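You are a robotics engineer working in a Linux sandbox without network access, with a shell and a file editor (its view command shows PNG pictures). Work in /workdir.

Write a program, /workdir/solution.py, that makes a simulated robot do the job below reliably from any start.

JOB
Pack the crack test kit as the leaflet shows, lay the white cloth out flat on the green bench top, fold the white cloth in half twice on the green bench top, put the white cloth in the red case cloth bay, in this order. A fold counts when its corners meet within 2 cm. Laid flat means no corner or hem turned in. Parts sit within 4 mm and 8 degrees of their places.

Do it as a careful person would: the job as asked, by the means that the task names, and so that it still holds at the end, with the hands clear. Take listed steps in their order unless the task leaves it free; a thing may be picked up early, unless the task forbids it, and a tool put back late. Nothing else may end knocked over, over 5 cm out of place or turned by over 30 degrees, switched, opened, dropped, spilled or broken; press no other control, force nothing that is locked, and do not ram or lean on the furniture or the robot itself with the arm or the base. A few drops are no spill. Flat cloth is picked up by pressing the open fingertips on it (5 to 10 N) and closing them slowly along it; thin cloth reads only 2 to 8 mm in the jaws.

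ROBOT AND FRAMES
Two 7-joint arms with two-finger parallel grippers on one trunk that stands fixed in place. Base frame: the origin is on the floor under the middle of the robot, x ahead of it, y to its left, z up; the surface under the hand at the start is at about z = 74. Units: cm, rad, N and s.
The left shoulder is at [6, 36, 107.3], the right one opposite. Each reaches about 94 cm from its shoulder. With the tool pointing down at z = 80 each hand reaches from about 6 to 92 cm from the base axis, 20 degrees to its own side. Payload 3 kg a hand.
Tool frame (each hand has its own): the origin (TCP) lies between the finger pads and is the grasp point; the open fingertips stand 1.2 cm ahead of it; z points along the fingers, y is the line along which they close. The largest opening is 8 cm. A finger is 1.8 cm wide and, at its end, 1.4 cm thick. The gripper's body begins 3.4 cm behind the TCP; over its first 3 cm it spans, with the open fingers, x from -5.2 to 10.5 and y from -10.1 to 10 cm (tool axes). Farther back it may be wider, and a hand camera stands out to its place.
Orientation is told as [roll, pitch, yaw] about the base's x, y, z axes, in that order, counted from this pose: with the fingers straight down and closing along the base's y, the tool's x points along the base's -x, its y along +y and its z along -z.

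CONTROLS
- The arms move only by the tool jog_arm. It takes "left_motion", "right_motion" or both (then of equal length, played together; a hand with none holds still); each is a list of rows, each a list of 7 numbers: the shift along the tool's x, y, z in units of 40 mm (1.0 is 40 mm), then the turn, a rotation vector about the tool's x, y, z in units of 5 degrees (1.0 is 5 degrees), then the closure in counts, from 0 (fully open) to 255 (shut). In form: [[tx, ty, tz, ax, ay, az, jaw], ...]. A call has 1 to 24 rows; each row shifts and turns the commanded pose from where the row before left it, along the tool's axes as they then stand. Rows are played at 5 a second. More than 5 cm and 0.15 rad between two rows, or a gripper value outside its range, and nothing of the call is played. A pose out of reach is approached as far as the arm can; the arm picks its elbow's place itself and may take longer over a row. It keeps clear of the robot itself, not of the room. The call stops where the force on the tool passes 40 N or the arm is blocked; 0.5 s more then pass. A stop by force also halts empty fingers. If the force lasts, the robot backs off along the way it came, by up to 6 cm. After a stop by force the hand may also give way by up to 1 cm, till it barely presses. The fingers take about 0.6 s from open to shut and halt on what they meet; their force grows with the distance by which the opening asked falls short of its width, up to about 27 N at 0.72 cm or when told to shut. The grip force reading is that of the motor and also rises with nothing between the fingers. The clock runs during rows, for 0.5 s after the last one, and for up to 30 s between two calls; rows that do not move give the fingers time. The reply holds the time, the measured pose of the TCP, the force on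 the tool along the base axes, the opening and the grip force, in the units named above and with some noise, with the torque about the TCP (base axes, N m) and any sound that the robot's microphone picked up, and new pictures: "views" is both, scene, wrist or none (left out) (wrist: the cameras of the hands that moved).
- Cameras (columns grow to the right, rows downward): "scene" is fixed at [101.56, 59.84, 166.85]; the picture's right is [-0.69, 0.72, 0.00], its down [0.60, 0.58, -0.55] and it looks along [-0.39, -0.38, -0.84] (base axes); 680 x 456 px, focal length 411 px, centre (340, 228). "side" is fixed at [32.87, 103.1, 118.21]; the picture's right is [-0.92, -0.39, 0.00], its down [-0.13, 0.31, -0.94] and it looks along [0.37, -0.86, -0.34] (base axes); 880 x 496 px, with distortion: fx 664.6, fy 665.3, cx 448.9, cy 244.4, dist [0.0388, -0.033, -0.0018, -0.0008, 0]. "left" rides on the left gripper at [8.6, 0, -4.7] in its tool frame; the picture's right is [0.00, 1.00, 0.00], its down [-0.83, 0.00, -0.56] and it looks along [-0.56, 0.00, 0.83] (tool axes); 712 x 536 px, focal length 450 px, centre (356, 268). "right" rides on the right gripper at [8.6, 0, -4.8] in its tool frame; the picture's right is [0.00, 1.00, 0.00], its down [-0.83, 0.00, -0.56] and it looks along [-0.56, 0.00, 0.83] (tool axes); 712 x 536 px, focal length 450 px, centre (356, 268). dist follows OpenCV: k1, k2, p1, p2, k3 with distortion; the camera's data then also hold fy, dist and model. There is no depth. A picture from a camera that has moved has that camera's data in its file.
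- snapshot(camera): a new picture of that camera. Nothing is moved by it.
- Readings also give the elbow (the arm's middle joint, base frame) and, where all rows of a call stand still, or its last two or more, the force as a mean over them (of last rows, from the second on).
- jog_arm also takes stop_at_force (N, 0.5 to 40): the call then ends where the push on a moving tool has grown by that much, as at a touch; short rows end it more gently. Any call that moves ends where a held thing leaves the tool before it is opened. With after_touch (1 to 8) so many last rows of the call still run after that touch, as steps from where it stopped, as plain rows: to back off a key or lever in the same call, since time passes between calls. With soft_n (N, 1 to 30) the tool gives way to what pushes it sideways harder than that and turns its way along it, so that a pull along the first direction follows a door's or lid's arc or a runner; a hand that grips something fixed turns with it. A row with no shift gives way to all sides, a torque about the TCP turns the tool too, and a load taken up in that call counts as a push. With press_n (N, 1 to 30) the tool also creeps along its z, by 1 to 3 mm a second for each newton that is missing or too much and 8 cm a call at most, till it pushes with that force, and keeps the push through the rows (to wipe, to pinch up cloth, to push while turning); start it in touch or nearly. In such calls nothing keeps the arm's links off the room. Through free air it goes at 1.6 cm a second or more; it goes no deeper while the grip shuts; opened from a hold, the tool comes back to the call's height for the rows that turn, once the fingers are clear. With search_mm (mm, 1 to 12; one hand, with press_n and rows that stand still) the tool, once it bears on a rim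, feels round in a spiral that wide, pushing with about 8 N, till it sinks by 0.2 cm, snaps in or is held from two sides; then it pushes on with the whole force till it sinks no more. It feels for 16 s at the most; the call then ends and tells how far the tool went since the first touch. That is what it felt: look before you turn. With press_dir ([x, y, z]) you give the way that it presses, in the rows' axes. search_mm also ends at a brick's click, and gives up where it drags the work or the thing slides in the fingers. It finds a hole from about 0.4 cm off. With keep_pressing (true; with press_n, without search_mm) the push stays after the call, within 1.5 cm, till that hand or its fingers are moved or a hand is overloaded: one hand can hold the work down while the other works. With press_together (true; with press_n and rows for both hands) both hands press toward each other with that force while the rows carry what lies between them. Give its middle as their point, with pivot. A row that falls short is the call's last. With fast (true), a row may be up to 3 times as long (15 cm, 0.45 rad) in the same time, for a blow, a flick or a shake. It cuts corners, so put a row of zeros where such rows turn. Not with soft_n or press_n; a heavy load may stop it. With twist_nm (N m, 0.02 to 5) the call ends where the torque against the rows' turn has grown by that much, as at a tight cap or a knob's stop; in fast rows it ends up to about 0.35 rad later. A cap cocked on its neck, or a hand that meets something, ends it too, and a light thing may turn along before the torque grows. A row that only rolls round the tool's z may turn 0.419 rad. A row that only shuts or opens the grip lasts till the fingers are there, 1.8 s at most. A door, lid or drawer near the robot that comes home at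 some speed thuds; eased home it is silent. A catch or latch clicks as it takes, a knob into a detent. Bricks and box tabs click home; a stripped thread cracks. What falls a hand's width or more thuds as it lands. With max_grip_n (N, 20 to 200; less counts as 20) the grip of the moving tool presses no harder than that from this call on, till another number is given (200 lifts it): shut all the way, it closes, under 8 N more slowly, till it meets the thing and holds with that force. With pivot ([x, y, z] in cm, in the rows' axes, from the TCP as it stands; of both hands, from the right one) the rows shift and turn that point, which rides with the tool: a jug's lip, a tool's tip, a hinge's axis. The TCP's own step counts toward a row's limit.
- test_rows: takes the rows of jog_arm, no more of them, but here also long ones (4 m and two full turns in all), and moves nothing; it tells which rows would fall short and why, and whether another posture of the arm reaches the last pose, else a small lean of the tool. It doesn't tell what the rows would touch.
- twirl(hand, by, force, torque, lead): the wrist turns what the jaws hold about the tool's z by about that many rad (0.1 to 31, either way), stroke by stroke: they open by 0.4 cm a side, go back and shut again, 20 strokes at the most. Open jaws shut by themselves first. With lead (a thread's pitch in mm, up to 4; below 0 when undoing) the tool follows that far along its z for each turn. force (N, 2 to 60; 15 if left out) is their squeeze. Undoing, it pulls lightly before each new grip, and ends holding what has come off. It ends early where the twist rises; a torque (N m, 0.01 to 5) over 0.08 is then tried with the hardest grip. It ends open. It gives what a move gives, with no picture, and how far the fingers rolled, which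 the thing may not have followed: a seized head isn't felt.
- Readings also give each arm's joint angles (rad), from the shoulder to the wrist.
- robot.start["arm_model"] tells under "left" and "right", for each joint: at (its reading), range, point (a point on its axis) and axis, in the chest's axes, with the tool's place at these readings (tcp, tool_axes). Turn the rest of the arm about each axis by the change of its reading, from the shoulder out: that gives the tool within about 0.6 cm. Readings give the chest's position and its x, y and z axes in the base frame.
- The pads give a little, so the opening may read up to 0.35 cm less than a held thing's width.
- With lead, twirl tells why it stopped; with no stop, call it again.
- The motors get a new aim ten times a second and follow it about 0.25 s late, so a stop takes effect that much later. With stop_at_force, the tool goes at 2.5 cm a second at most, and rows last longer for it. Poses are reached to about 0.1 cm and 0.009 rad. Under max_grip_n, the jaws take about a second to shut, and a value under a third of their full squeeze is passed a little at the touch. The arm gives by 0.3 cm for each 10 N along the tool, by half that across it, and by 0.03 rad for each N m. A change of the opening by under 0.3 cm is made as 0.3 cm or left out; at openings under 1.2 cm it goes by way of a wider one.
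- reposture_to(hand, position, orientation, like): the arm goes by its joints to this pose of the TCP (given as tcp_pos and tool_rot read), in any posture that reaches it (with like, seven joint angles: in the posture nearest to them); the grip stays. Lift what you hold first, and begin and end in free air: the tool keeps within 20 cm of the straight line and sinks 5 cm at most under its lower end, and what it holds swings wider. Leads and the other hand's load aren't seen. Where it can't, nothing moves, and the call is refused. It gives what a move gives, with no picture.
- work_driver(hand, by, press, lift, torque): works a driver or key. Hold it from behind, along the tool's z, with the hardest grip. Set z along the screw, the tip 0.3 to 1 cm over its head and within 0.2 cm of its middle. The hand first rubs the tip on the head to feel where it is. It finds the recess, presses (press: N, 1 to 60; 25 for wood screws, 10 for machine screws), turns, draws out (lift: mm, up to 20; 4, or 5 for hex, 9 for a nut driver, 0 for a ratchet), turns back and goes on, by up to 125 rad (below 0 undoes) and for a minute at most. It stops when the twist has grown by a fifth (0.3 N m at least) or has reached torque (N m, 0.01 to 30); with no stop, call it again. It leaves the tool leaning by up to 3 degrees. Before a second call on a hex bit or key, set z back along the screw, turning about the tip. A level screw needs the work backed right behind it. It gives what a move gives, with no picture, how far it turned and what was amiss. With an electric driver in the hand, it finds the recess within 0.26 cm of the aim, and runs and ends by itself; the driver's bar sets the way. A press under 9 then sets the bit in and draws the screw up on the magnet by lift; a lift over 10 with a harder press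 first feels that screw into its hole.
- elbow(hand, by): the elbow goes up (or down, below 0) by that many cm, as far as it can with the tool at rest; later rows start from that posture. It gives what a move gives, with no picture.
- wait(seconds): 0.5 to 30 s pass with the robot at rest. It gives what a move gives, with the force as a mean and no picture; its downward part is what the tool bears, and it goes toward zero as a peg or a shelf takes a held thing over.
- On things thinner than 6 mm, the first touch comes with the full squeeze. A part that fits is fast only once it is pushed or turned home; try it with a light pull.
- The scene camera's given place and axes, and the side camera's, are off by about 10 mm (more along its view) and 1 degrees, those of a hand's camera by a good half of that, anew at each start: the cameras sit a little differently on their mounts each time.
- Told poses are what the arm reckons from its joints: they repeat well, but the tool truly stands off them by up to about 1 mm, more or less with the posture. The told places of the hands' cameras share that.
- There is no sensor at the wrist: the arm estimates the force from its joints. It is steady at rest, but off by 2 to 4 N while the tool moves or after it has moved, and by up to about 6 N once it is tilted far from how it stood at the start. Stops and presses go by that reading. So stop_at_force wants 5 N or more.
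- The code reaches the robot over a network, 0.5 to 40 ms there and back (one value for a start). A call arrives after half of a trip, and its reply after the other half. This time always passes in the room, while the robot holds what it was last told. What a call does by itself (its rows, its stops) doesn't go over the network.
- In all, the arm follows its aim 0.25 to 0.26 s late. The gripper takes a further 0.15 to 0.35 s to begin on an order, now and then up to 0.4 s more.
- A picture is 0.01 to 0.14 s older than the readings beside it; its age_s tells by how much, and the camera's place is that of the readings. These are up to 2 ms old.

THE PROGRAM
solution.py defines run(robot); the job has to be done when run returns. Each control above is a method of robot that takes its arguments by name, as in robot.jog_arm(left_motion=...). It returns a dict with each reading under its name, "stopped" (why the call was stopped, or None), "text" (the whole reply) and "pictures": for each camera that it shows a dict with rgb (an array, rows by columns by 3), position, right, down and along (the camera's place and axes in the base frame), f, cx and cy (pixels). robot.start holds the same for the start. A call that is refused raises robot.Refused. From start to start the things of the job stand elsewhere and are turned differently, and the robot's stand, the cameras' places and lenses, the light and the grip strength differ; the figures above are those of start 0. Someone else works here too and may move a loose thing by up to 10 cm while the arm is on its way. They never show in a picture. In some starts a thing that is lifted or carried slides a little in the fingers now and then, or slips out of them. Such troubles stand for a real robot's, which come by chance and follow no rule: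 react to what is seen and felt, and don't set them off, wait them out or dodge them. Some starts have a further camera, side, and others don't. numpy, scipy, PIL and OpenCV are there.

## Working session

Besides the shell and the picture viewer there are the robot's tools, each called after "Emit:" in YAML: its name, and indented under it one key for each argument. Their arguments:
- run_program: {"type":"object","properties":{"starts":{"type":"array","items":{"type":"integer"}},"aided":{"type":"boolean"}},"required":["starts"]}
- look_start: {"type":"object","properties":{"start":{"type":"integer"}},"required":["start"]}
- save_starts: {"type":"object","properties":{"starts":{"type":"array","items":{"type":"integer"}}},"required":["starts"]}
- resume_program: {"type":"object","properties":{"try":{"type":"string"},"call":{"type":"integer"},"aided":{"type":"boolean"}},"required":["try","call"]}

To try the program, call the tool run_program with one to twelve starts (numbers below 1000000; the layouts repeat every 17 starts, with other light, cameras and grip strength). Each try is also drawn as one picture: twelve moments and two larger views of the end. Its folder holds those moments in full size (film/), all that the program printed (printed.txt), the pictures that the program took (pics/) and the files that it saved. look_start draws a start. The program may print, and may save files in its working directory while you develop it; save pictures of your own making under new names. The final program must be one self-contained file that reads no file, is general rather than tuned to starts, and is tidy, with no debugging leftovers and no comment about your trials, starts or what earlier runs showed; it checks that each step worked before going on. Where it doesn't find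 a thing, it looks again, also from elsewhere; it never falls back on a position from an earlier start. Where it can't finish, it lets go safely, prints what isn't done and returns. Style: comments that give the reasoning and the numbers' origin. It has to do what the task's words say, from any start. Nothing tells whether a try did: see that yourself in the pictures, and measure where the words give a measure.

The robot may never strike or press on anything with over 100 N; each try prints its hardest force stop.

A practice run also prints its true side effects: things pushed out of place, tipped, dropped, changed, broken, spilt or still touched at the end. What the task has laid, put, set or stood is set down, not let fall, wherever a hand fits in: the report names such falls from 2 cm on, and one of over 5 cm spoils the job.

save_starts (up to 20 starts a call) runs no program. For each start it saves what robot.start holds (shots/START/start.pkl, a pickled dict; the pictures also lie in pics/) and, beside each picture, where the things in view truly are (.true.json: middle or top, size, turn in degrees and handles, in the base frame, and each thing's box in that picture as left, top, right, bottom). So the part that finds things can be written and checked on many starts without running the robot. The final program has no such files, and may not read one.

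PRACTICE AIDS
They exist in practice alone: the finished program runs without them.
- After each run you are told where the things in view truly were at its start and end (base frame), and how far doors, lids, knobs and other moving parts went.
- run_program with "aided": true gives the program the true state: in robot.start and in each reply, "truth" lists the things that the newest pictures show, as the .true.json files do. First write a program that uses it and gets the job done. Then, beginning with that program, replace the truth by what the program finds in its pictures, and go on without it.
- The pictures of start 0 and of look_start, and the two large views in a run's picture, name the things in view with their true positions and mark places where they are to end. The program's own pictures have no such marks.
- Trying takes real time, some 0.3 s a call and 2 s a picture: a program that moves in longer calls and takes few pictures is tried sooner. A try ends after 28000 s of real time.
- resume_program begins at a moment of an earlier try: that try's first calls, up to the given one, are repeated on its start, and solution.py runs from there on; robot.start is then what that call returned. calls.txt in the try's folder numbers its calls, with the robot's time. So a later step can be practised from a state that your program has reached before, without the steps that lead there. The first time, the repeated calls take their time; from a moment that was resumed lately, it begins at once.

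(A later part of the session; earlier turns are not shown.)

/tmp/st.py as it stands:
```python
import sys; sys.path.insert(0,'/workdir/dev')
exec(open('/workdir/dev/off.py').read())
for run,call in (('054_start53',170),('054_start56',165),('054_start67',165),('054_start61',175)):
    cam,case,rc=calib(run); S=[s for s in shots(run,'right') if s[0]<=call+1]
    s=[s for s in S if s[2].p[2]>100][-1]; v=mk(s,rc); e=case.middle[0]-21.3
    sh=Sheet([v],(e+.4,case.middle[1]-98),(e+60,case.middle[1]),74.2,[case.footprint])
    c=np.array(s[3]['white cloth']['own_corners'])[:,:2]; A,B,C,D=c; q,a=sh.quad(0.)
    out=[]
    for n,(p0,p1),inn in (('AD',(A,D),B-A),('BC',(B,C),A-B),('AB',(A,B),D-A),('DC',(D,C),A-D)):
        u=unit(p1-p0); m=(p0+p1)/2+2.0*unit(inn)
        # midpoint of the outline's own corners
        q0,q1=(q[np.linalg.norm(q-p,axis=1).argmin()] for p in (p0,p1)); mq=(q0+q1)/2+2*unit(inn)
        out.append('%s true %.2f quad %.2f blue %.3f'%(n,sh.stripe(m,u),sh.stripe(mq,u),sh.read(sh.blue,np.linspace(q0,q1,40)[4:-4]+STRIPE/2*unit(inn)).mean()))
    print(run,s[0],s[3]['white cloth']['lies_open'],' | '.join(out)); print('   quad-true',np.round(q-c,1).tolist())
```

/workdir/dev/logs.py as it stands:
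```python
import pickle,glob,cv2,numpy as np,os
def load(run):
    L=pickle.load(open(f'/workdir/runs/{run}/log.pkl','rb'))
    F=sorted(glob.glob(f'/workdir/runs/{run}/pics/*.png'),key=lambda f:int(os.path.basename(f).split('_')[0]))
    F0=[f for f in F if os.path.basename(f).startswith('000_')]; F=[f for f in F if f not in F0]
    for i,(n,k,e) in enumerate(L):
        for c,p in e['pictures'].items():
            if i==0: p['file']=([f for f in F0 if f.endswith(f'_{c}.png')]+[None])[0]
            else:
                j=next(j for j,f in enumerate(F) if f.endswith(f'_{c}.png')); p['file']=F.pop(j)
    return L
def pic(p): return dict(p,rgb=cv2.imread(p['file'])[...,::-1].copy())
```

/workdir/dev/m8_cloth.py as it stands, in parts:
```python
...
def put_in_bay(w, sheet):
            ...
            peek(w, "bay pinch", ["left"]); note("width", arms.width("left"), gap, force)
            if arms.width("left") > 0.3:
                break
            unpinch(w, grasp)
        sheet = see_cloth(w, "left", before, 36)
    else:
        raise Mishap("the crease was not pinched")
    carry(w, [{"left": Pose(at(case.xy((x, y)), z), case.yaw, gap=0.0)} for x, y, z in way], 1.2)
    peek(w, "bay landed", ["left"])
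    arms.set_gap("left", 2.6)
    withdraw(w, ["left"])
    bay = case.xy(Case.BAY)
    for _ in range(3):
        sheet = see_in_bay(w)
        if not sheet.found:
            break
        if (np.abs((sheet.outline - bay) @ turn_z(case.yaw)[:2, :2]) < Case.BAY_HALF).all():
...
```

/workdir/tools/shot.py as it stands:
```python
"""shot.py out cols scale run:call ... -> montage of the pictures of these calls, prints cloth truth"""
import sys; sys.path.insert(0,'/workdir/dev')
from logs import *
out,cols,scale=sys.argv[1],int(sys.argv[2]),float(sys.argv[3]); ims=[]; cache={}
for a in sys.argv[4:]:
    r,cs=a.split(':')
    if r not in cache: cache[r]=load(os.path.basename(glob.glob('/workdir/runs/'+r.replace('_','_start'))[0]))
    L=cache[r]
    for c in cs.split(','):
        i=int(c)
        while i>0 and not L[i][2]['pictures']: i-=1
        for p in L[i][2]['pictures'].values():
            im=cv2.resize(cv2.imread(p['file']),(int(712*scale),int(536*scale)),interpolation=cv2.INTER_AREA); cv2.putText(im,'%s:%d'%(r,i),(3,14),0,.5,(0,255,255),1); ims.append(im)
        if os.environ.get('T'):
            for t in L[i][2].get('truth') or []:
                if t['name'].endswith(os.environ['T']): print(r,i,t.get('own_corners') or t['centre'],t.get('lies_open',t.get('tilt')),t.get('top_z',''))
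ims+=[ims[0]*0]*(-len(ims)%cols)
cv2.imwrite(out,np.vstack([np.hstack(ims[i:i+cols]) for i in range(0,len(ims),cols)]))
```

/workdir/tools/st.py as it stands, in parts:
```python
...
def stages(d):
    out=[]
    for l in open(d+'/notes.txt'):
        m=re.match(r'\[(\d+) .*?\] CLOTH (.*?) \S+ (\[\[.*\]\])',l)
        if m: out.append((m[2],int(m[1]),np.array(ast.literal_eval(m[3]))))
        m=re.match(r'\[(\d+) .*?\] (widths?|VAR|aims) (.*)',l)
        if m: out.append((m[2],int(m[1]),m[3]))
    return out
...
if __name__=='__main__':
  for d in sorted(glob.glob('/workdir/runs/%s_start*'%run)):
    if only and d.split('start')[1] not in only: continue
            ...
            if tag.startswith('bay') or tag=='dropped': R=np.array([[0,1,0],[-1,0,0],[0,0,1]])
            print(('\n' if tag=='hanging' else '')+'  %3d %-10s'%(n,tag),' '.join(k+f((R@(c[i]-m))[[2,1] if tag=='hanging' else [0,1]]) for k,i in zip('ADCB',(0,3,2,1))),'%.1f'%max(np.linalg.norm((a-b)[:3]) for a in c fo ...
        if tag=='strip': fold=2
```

```bash
cd /workdir && sed -n 60,85p runs/062_start128/notes.txt | cut -c1-230; T=brush python3 tools/shot.py view/a.png 3 0.7 062_128:134,136,138,148,151,154; sed -n '/^def is_there/,/^def /p' dev/m4_things.py; python3 - <<'E'
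import pickle,numpy as np
L=pickle.load(open('/workdir/runs/062_start128/log.pkl','rb'))
for i in range(130,152):
    n,k,r=L[i]; print(i,n,r.get('left_tcp_pos'),r.get('left_width'),r.get('left_wrist_force'),(r.get('stopped') or '')[:60])
E
```

```text
[119 191s] Case.fitted  -> (case[60.53, 35.06] -0.003 0.93)
[122 196s] lower_into  -> True
[125 198s] is_there  -> True
[125 198s] transfer  -> True
[127 202s] plan_transfer  -> (0.25 P[48.7, 9.9, 76.3] y-0.22 t0.00 r0.00 g4.1 P[49.8, 23.6, 78.0] y-0.00 t0.00 r0.00 g3.3)
[134 210s] find_in_fingers (brush[48.61, 10.01, 76.98]y2.93 0.10 False) -> (brush[48.73, 10.03, 76.9]y2.93 0.45)
[134 210s] take  -> (brush[48.73, 10.03, 76.9]y2.93 -)
[136 213s] find_in_fingers (brush[49.65, 23.58, 79.52]y-3.14 0.15 False) -> (brush[50.07, 23.59, 75.62]y-3.14 up[0.26, -0.01, 0.97] 0.53)
[138 215s] find_in_fingers (brush[49.73, 23.62, 79.58]y-3.14 up[0.26, -0.01, 0.97] 0.15 False) -> (brush[49.69, 23.63, 79.6]y-3.13 up[0.26, -0.01, 0.97] 0.46)
[138 215s] Case.fitted  -> (case[60.52, 35.08] -0.000 1.00)
[141 221s] lower_into  -> True
[144 223s] is_there  -> False
[144 223s] transfer  -> False
[148 228s] is_there  -> True
[148 228s] find_again  -> None
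[154 243s] Case.fitted  -> (case[60.5, 35.03] -0.001 1.00)
[154 243s] is_there  -> True
[154 243s] is_there  -> True
[154 243s] is_there  -> True
[154 243s] is_there  -> True
[154 243s] is_there  -> True
[154 243s] is_there  -> False
[158 249s] is_there  -> True
[158 249s] find_again  -> None
[158 249s] mounts [ 0.22 -0.6   0.84 -0.01 -0.01  0.01] [-0.01  0.38 -0.79 -0.01 -0.    0.01]
[161 256s] CLOTH seen 0.54 [[50.7, -25.7, 74.2], [43.2, -41.7, 74.1], [75.2, -31.6, 74.1], [81.2, -11.2, 74.1]] 0.54 76.40
062_128 134 [48.6, 10.0, 79.0] 0 
062_128 136 [49.6, 23.5, 81.6] 0 
062_128 138 [49.2, 23.6, 85.5] 0 
062_128 148 [49.4, 23.7, 77.4] 17 
062_128 148 [49.4, 23.7, 77.4] 17 
062_128 154 [49.4, 23.7, 77.4] 17 
def is_there(part, views, screens):
    """Whether the pictures show the part at its place: by its colour, by its edges (but a dark part
    has none against the foam), and in a pocket by the red floor being covered."""
    low, high, radius, colour = part.kind.sections[0]
    seen, support = part.fitted(views, (0.2, 0.2, 0, 0, 0, 0.05), screens, (0.4, 0.2, 0.1))
    outlined = support > 0.45 and np.linalg.norm(seen.foot - part.foot) < (0.6 if part.sunk else 1.2)
    if part.sunk and part.kind.half_length:
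        # With one end on the rim the block still covers its pocket, but half of its edges are astray.
        outlined &= support > 0.6
    body = part.foot + lattice([0], [0], np.linspace(max(low, part.sunk) + 0.5, high - 0.3, 6)) @ part.axes.T
    floor = part.foot + circle(0.6 * radius, 0, np.arange(6) * math.pi / 3)[0]
    coloured, dark, red, green = agreement(views, lambda eye: [(colour, body), ("dark", floor), ("red", floor), ("bench", floor)])
    if part.sunk and colour == "glossy":
        return dark > 0.1 and red + green < 0.15
    return coloured > 0.3 and outlined and (not part.sunk or colour == "red" or red < 0.3)


def grounds(kind):
130 jog_arm [48.54, 9.92, 76.32] 4.15 [0.5, 0.3, 2.4] 
131 snapshot None None None 
132 jog_arm [48.54, 9.91, 76.34] 2.58 [0.6, 0.5, 2.4] 
133 jog_arm [48.5, 9.96, 79.32] 2.58 [0.0, 2.0, 0.8] 
134 snapshot None None None 
135 jog_arm [49.49, 23.5, 81.96] 2.58 [-1.0, 1.4, 1.3] 
136 snapshot None None None 
137 jog_arm [49.1, 23.52, 85.9] 2.58 [-1.1, 1.8, 2.3] 
138 snapshot None None None 
139 jog_arm [48.95, 23.61, 83.33] 2.58 [-0.9, -1.1, 1.6] 
140 jog_arm [49.08, 23.58, 83.32] 2.58 [-1.5, -1.1, 1.8] 
141 jog_arm [49.07, 23.62, 80.54] 2.58 [-1.2, 0.5, 1.8] 
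142 jog_arm [49.07, 23.63, 80.55] 3.26 [-1.2, 0.5, 2.5] 
143 jog_arm [49.11, 23.63, 86.54] 3.26 [-1.6, 1.6, 1.2] 
144 snapshot None None None 
145 jog_arm [54.01, 22.29, 101.39] 7.99 [0.0, -0.1, 1.6] 
146 snapshot None None None 
147 jog_arm [49.97, 19.01, 101.41] 7.99 [0.2, -0.8, 0.6] 
148 snapshot None None None 
149 jog_arm [35.84, 51.79, 110.24] 7.99 [-0.3, 0.8, 1.0] 
150 reposture_to [35.98, 51.98, 110.01] 7.99 [-0.2, 0.5, 1.1] 
151 jog_arm [67.11, 32.88, 109.16] 7.99 [0.1, 0.9, 0.9] 
```

View /workdir/view/a.png

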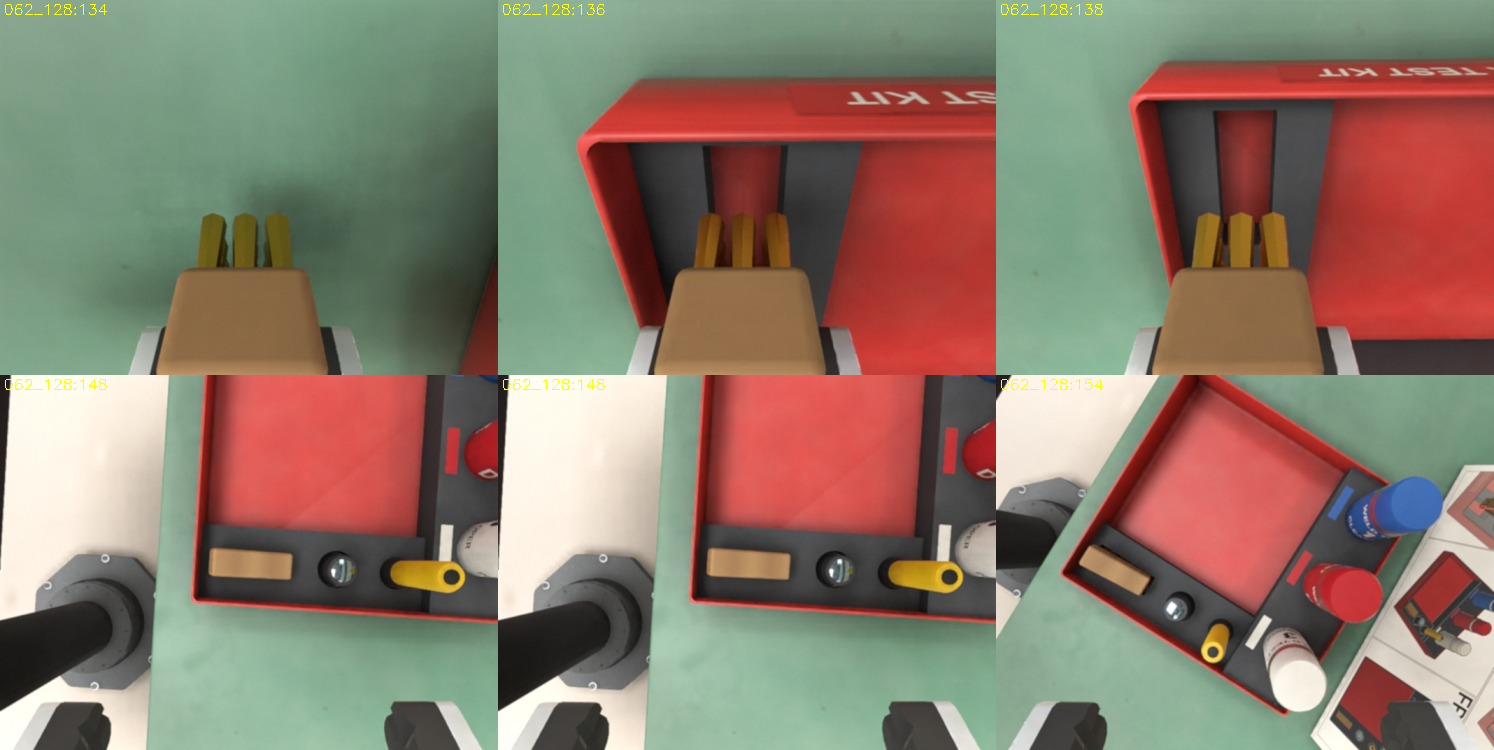

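```bash
cd /workdir && cat > /tmp/p.py <<'E'
import sys,glob,re,ast,pickle,numpy as np
sys.argv=['x','061']; sys.path.insert(0,'tools')
from st import *
np.set_printoptions(precision=1,suppress=True,linewidth=200,sign=' ',floatmode='fixed')
for run,order in (('061',(0,3,2,1)),('062',(1,2,3,0))):
  for d in sorted(glob.glob('/workdir/runs/%s_start*'%run)):
    S=stages(d); tags=[s[0] for s in S]
    if 'bay landed' not in tags: continue
    k=tags.index('bay landed'); j=max(i for i in range(k) if tags[i]=='bay pinch'); t=max(i for i in range(j) if tags[i]=='turned')
    rel=lambda c:(c-c.mean(0))[list(order)]
    a,b,c=(rel(S[i][2]) for i in (t,j,k))
    print(d[-3:],S[j+1][2].ljust(14),'n%d'%tags.count('bay pinch'),'along: pinch',(b-a)[:,1],'carry',(c-b)[:,1],'total',(c-a)[:,1],' lateral total',(c-a)[:,0])
E
python3 /tmp/p.py; sed -n 1,140p dev/m4_things.py
```

```text
102 0.96           n1 along: pinch [ 0.4  0.1 -0.3 -0.3] carry [ 1.0  0.4 -0.7 -0.8] total [ 1.5  0.6 -1.0 -1.1]  lateral total [ 1.0 -0.1 -0.4 -0.6]
103 0.35           n1 along: pinch [ 0.1 -0.1 -0.1 -0.1] carry [ 0.3  0.5 -0.1 -0.5] total [ 0.4  0.4 -0.2 -0.6]  lateral total [ 0.1  0.2 -0.1 -0.3]
104 0.24           n1 along: pinch [ 0.7 -0.2 -0.2 -0.2] carry [ 0.9  0.0 -0.3 -0.7] total [ 1.6 -0.2 -0.5 -0.9]  lateral total [ 0.0 -0.7  0.1  0.4]
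105 0.33           n1 along: pinch [ 0.2  0.1 -0.0 -0.1] carry [ 0.6  0.9 -0.5 -1.0] total [ 0.8  1.0 -0.5 -1.1]  lateral total [ 0.3  0.2 -0.1 -0.3]
107 0.34           n1 along: pinch [ 0.8  0.2 -0.4 -0.5] carry [ 0.8  0.7  0.1 -1.5] total [ 1.5  0.9 -0.4 -2.1]  lateral total [ 0.7  0.4 -0.1 -1.0]
110 0.34           n1 along: pinch [ 0.2  0.2 -0.1 -0.2] carry [ 0.6  0.6 -0.0 -1.1] total [ 0.8  0.8 -0.1 -1.3]  lateral total [-0.1 -0.3  0.4  0.1]
112 0.34           n1 along: pinch [ 0.2  0.2 -0.1 -0.4] carry [ 2.9  3.5  1.9 -8.4] total [ 3.2  3.8  1.9 -8.7]  lateral total [-0.2 -0.1  0.4 -0.0]
113 0.25           n1 along: pinch [ 0.2 -0.1 -0.1 -0.1] carry [ 0.5 -0.2 -0.1 -0.1] total [ 0.7 -0.3 -0.2 -0.2]  lateral total [ 0.6 -0.2 -0.2 -0.3]
115 0.22           n1 along: pinch [ 0.6  0.0 -0.4 -0.3] carry [ 0.7  0.2 -0.4 -0.6] total [ 1.4  0.3 -0.7 -0.9]  lateral total [ 1.1 -0.5 -0.3 -0.3]
116 0.38           n1 along: pinch [ 0.2  0.2 -0.2 -0.2] carry [ 0.5  0.6 -0.5 -0.6] total [ 0.8  0.9 -0.7 -0.8]  lateral total [ 0.3  0.1 -0.0 -0.3]
117 0.22           n1 along: pinch [ 0.5 -0.2 -0.2 -0.2] carry [ 2.6 -0.6 -0.6 -1.5] total [ 3.1 -0.8 -0.8 -1.7]  lateral total [ 2.5 -1.4 -0.6 -0.7]
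118 0.34           n1 along: pinch [ 0.3  0.3 -0.3 -0.3] carry [ 0.1  0.5  0.3 -0.9] total [ 0.4  0.8 -0.0 -1.2]  lateral total [ 0.1  0.0  0.1 -0.2]
119 0.36 4.20 10   n1 along: pinch [ 0.0  0.0 -0.1  0.0] carry [ 0.2  0.2  0.1 -0.4] total [ 0.2  0.3 -0.0 -0.4]  lateral total [ 0.6  0.5 -0.3 -0.9]
120 1.16 5.40 16   n1 along: pinch [ 0.4 -0.3  0.1 -0.0] carry [ 0.4 -0.2 -0.1 -0.2] total [ 0.7 -0.5  0.0 -0.2]  lateral total [ 1.0 -0.3 -0.3 -0.5]
121 0.35 4.20 10   n1 along: pinch [ 0.1  0.1 -0.1 -0.2] carry [ 0.4  0.3  0.0 -0.8] total [ 0.5  0.4 -0.1 -1.0]  lateral total [-0.0  0.1 -0.0 -0.0]
122 0.44 5.40 16   n1 along: pinch [ 0.5  0.1 -0.2 -0.2] carry [ 0.3  0.4  0.1 -0.8] total [ 0.8  0.5 -0.1 -1.0]  lateral total [ 0.4  0.1 -0.3 -0.2]
123 0.31 5.40 16   n2 along: pinch [ 0.8  0.5 -0.7 -0.8] carry [ 2.5 -0.2 -1.3 -0.9] total [ 3.3  0.3 -2.0 -1.7]  lateral total [-0.6  0.8 -0.2 -0.1]
124 0.67 5.40 16   n2 along: pinch [-0.3  0.0  0.1  0.1] carry [-1.1 -0.8  1.5  0.3] total [-1.4 -0.8  1.6  0.4]  lateral total [-0.4  0.0  0.5 -0.1]
125 0.39 5.40 10   n1 along: pinch [ 0.1 -0.1  0.0  0.0] carry [-1.8  1.4  1.2 -0.8] total [-1.7  1.3  1.2 -0.8]  lateral total [-0.5  0.1  0.1  0.1]
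126 0.36 5.40 10   n3 along: pinch [ 0.4  0.0 -0.2 -0.3] carry [ 3.6  2.8 -2.2 -4.0] total [ 4.0  2.8 -2.4 -4.3]  lateral total [-0.5 -0.1  0.2  0.4]
127 0.40 4.20 16   n1 along: pinch [ 0.5  0.5 -0.4 -0.6] carry [ 0.4  0.3  0.1 -0.8] total [ 0.9  0.8 -0.3 -1.4]  lateral total [-0.3  0.0  0.1  0.1]
128 0.34 4.20 10   n1 along: pinch [ 0.5  0.2 -0.3 -0.2] carry [ 1.3  1.5  1.7 -4.6] total [ 1.8  1.7  1.4 -4.8]  lateral total [ 0.2  0.3  0.6 -1.2]
129 1.11 4.20 10   n1 along: pinch [-0.0 -0.0  0.0  0.0] carry [-2.0 -1.3  1.9  1.6] total [-2.1 -1.4  1.9  1.6]  lateral total [-0.1  0.1 -0.0  0.1]
130 0.46 5.40 10   n1 along: pinch [-0.3  0.3 -0.0  0.1] carry [-4.6 -4.9  5.9  3.5] total [-4.9 -4.6  5.9  3.6]  lateral total [-0.1 -1.5 -1.4  3.1]


# ---------------------------------------------------------------- the kit

@dataclass(frozen=True)
class Kind:
    """A part as it stands. Sections are (from height, to height, radius, colour), the main one first;
    the brush is a block whose half width stands in for the radius. depth is how far below its top
    the TCP goes, and mark the radius of a round button or lens on that top."""
    name: str
    sections: tuple
    depth: float
    mark: float = 0.0
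    half_length: float = 0.0

    @property
    def height(self):
        return max(section[1] for section in self.sections)

    @property
    def radius(self):
        return max(section[2] for section in self.sections)

    @property
    def width(self):
        """Between the fingers, which hold the top section."""
        return 2 * max(self.sections, key=lambda section: section[1])[2]


# In the leaflet's order. The sizes here and in Case were measured in the hand cameras' pictures.
KINDS = [Kind(colour + " can", ((0.72, 11.0, 2.6, colour), (11.67, 14.9, 2.42, colour)), 2.4) for colour in ("blue", "red", "white")]
KINDS += [Kind("torch", ((3.55, 11.07, 1.19, "yellow"), (0.0, 2.4, 1.57, "dark")), 2.4, mark=0.58),
          Kind("magnifier", ((2.15, 4.55, 1.49, "glossy"), (0.0, 1.3, 1.81, "dark")), 1.15, mark=1.16),
          Kind("brush", ((1.95, 3.97, 1.26, "wood"),), 1.7, half_length=3.9)]


def circle(radius, z, angles):
    c, s = np.cos(angles), np.sin(angles)
    return np.c_[radius * c, radius * s, z + 0 * c], np.c_[-s, c, 0 * c]


def rectangle(half_x, half_y, z, count=12):
    corners = np.array([[1, 1, 1], [-1, 1, 1], [-1, -1, 1], [1, -1, 1]]) * [half_x, half_y, z]
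    sides = np.roll(corners, -1, 0) - corners
    points = corners[:, None] + np.linspace(0.12, 0.88, count)[:, None] * sides[:, None]
    return points.reshape(-1, 3), np.repeat(unit(sides), count, 0)


def round_outline(kind, eye):
    """The outline of each section of a turned part, in the part's frame: two sides and two half rims."""
    bearing, distance = math.atan2(eye[1], eye[0]), math.hypot(eye[0], eye[1])
    curves = [(*circle(kind.mark, kind.height, np.arange(24) * math.pi / 12), UP, None, kind.mark > 0 and eye[2] > kind.height + 4)]
    for low, high, radius, colour in kind.sections:
        side, beside = math.acos(min(radius / max(distance, 0.1), 1)), distance > radius + 0.3
        middle, fan = UP * (low + high) / 2, np.linspace(-0.93, 0.93, 21)
        for z, faces_eye in ((low, eye[2] < low), (high, eye[2] > high)):
            outer = z in (0, kind.height)
            if faces_eye:
                curves.append((*circle(radius, z, bearing + math.pi + (math.pi - side) * fan), middle, colour, outer))
            else:
                curves.append((*circle(radius, z, bearing + side * fan), middle, colour, beside and (outer or colour not in ("dark", "glossy"))))
        heights = np.linspace(low + 0.15, high - 0.15, 7 + 4 * round((high - low) / 3))
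        for angle in (bearing - side, bearing + side):
            curves.append((circle(radius, heights, angle + 0 * heights)[0], UP, middle, colour, beside))
    return curves


def block_outline(kind, eye):
    """The outline of the brush's block: the edges between a face turned to the eye and one turned away."""
    low, high, half_width, colour = kind.sections[0]
    middle, half = UP * (low + high) / 2, np.array([kind.half_length, half_width, (high - low) / 2])
    curves = []
    for along, direction in enumerate(np.eye(3)):
        for signs in lattice([-1, 1], [-1, 1]):
            corner = np.insert(signs, along, 0)
            steps = np.linspace(-0.85, 0.85, (21, 13, 13)[along])[:, None] * direction
            curves.append((middle + (corner + steps) * half, direction, middle, colour, (corner * (eye - middle) > half).sum() == 1))
    return curves


@dataclass(frozen=True)
class Part:
    """A part somewhere: the middle of its foot, its own axes (z from the foot to the top), and how
    deep it is sunk in a pocket."""
    kind: Kind
    foot: np.ndarray
    axes: np.ndarray
    sunk: float = 0.0

    @property
    def yaw(self):
        return math.atan2(self.axes[1, 0], self.axes[0, 0])

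    @property
    def upright(self):
        return self.axes[2, 2] > 0.9

    @property
    def balls(self):
        """Centres of balls of the part's radius that fill it."""
        kind = self.kind
        ends = max(kind.half_length - 1, 0)
        local = lattice(np.linspace(-ends, ends, 1 + int(2 * ends)), [0], np.linspace(1, kind.height - 1, int(kind.height)))
        return self.foot + local @ self.axes.T

    @property
    def column(self):
        kind = self.kind
        if self.upright:
            half = (kind.half_length, kind.radius) if kind.half_length else (0.0, 0.0)
            return Column(self.foot[:2], self.foot[2] + kind.height, half, 0.0 if kind.half_length else kind.radius, self.yaw)
        middle, size, angle = cv2.minAreaRect(self.balls[:, :2].astype(np.float32))
        return Column(np.array(middle), self.balls[:, 2].max() + kind.radius, tuple(np.array(size) / 2), kind.radius, math.radians(angle))

    def lookalikes(self):
        """Colours alone do not tell a lying can's cap from its foot, nor just where it ends."""
        if self.upright or self.kind.height < 12:
            return [self]
        along = self.axes[:, 2]
        reverse = replace(self, foot=self.foot + self.kind.height * along, axes=self.axes * [-1, 1, -1])
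        return [replace(part, foot=part.foot + shift * along) for part in (self, reverse) for shift in (-1.2, 0, 1.2)]

    def corrected(self, x):
        return replace(self, foot=self.foot + x[:3], axes=Rotation.from_rotvec(x[3:]).as_matrix() @ self.axes)

    @property
    def frame(self):
        return self.foot, self.axes

    def own_edges(self, eye):
        edges = Edges.of((block_outline if self.kind.half_length else round_outline)(self.kind, (eye - self.foot) @ self.axes))
        return replace(edges, shown=edges.shown & (edges.points[:, 2] >= self.sunk))

    def fitted(self, views, spread=(0.5, 0.5, 0, 0, 0, 0.15), screens=(), reaches=(0.5, 0.25, 0.1)):
        """The part where the pictures show it, and their support. By default it stays on its footing."""
        x, support = fit_edges(views, self.corrected, spread, reaches, screens)
        return self.corrected(x), support


def is_there(part, views, screens):
```

```bash
cd /workdir; grep -h "CLOTH pinched" runs/062_start{119,121,122,126,127,129}/notes.txt | cut -c1-12 | tr '\n' ' '; python3 tools/shot.py view/a.png 3 0.75 062_119:205 062_121:210 062_122:207 062_126:237 062_127:229 062_129:209
```

```text
[178 338s] C [208 406s] C [232 456s] C [183 326s] C [213 397s] C [235 443s] C [180 315s] C [212 395s] C [234 446s] C [210 405s] C [240 481s] C [262 524s] C [203 377s] C [232 449s] C [258 500s] C [182 330s] C [212 400s] C [234 443s] C 
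```

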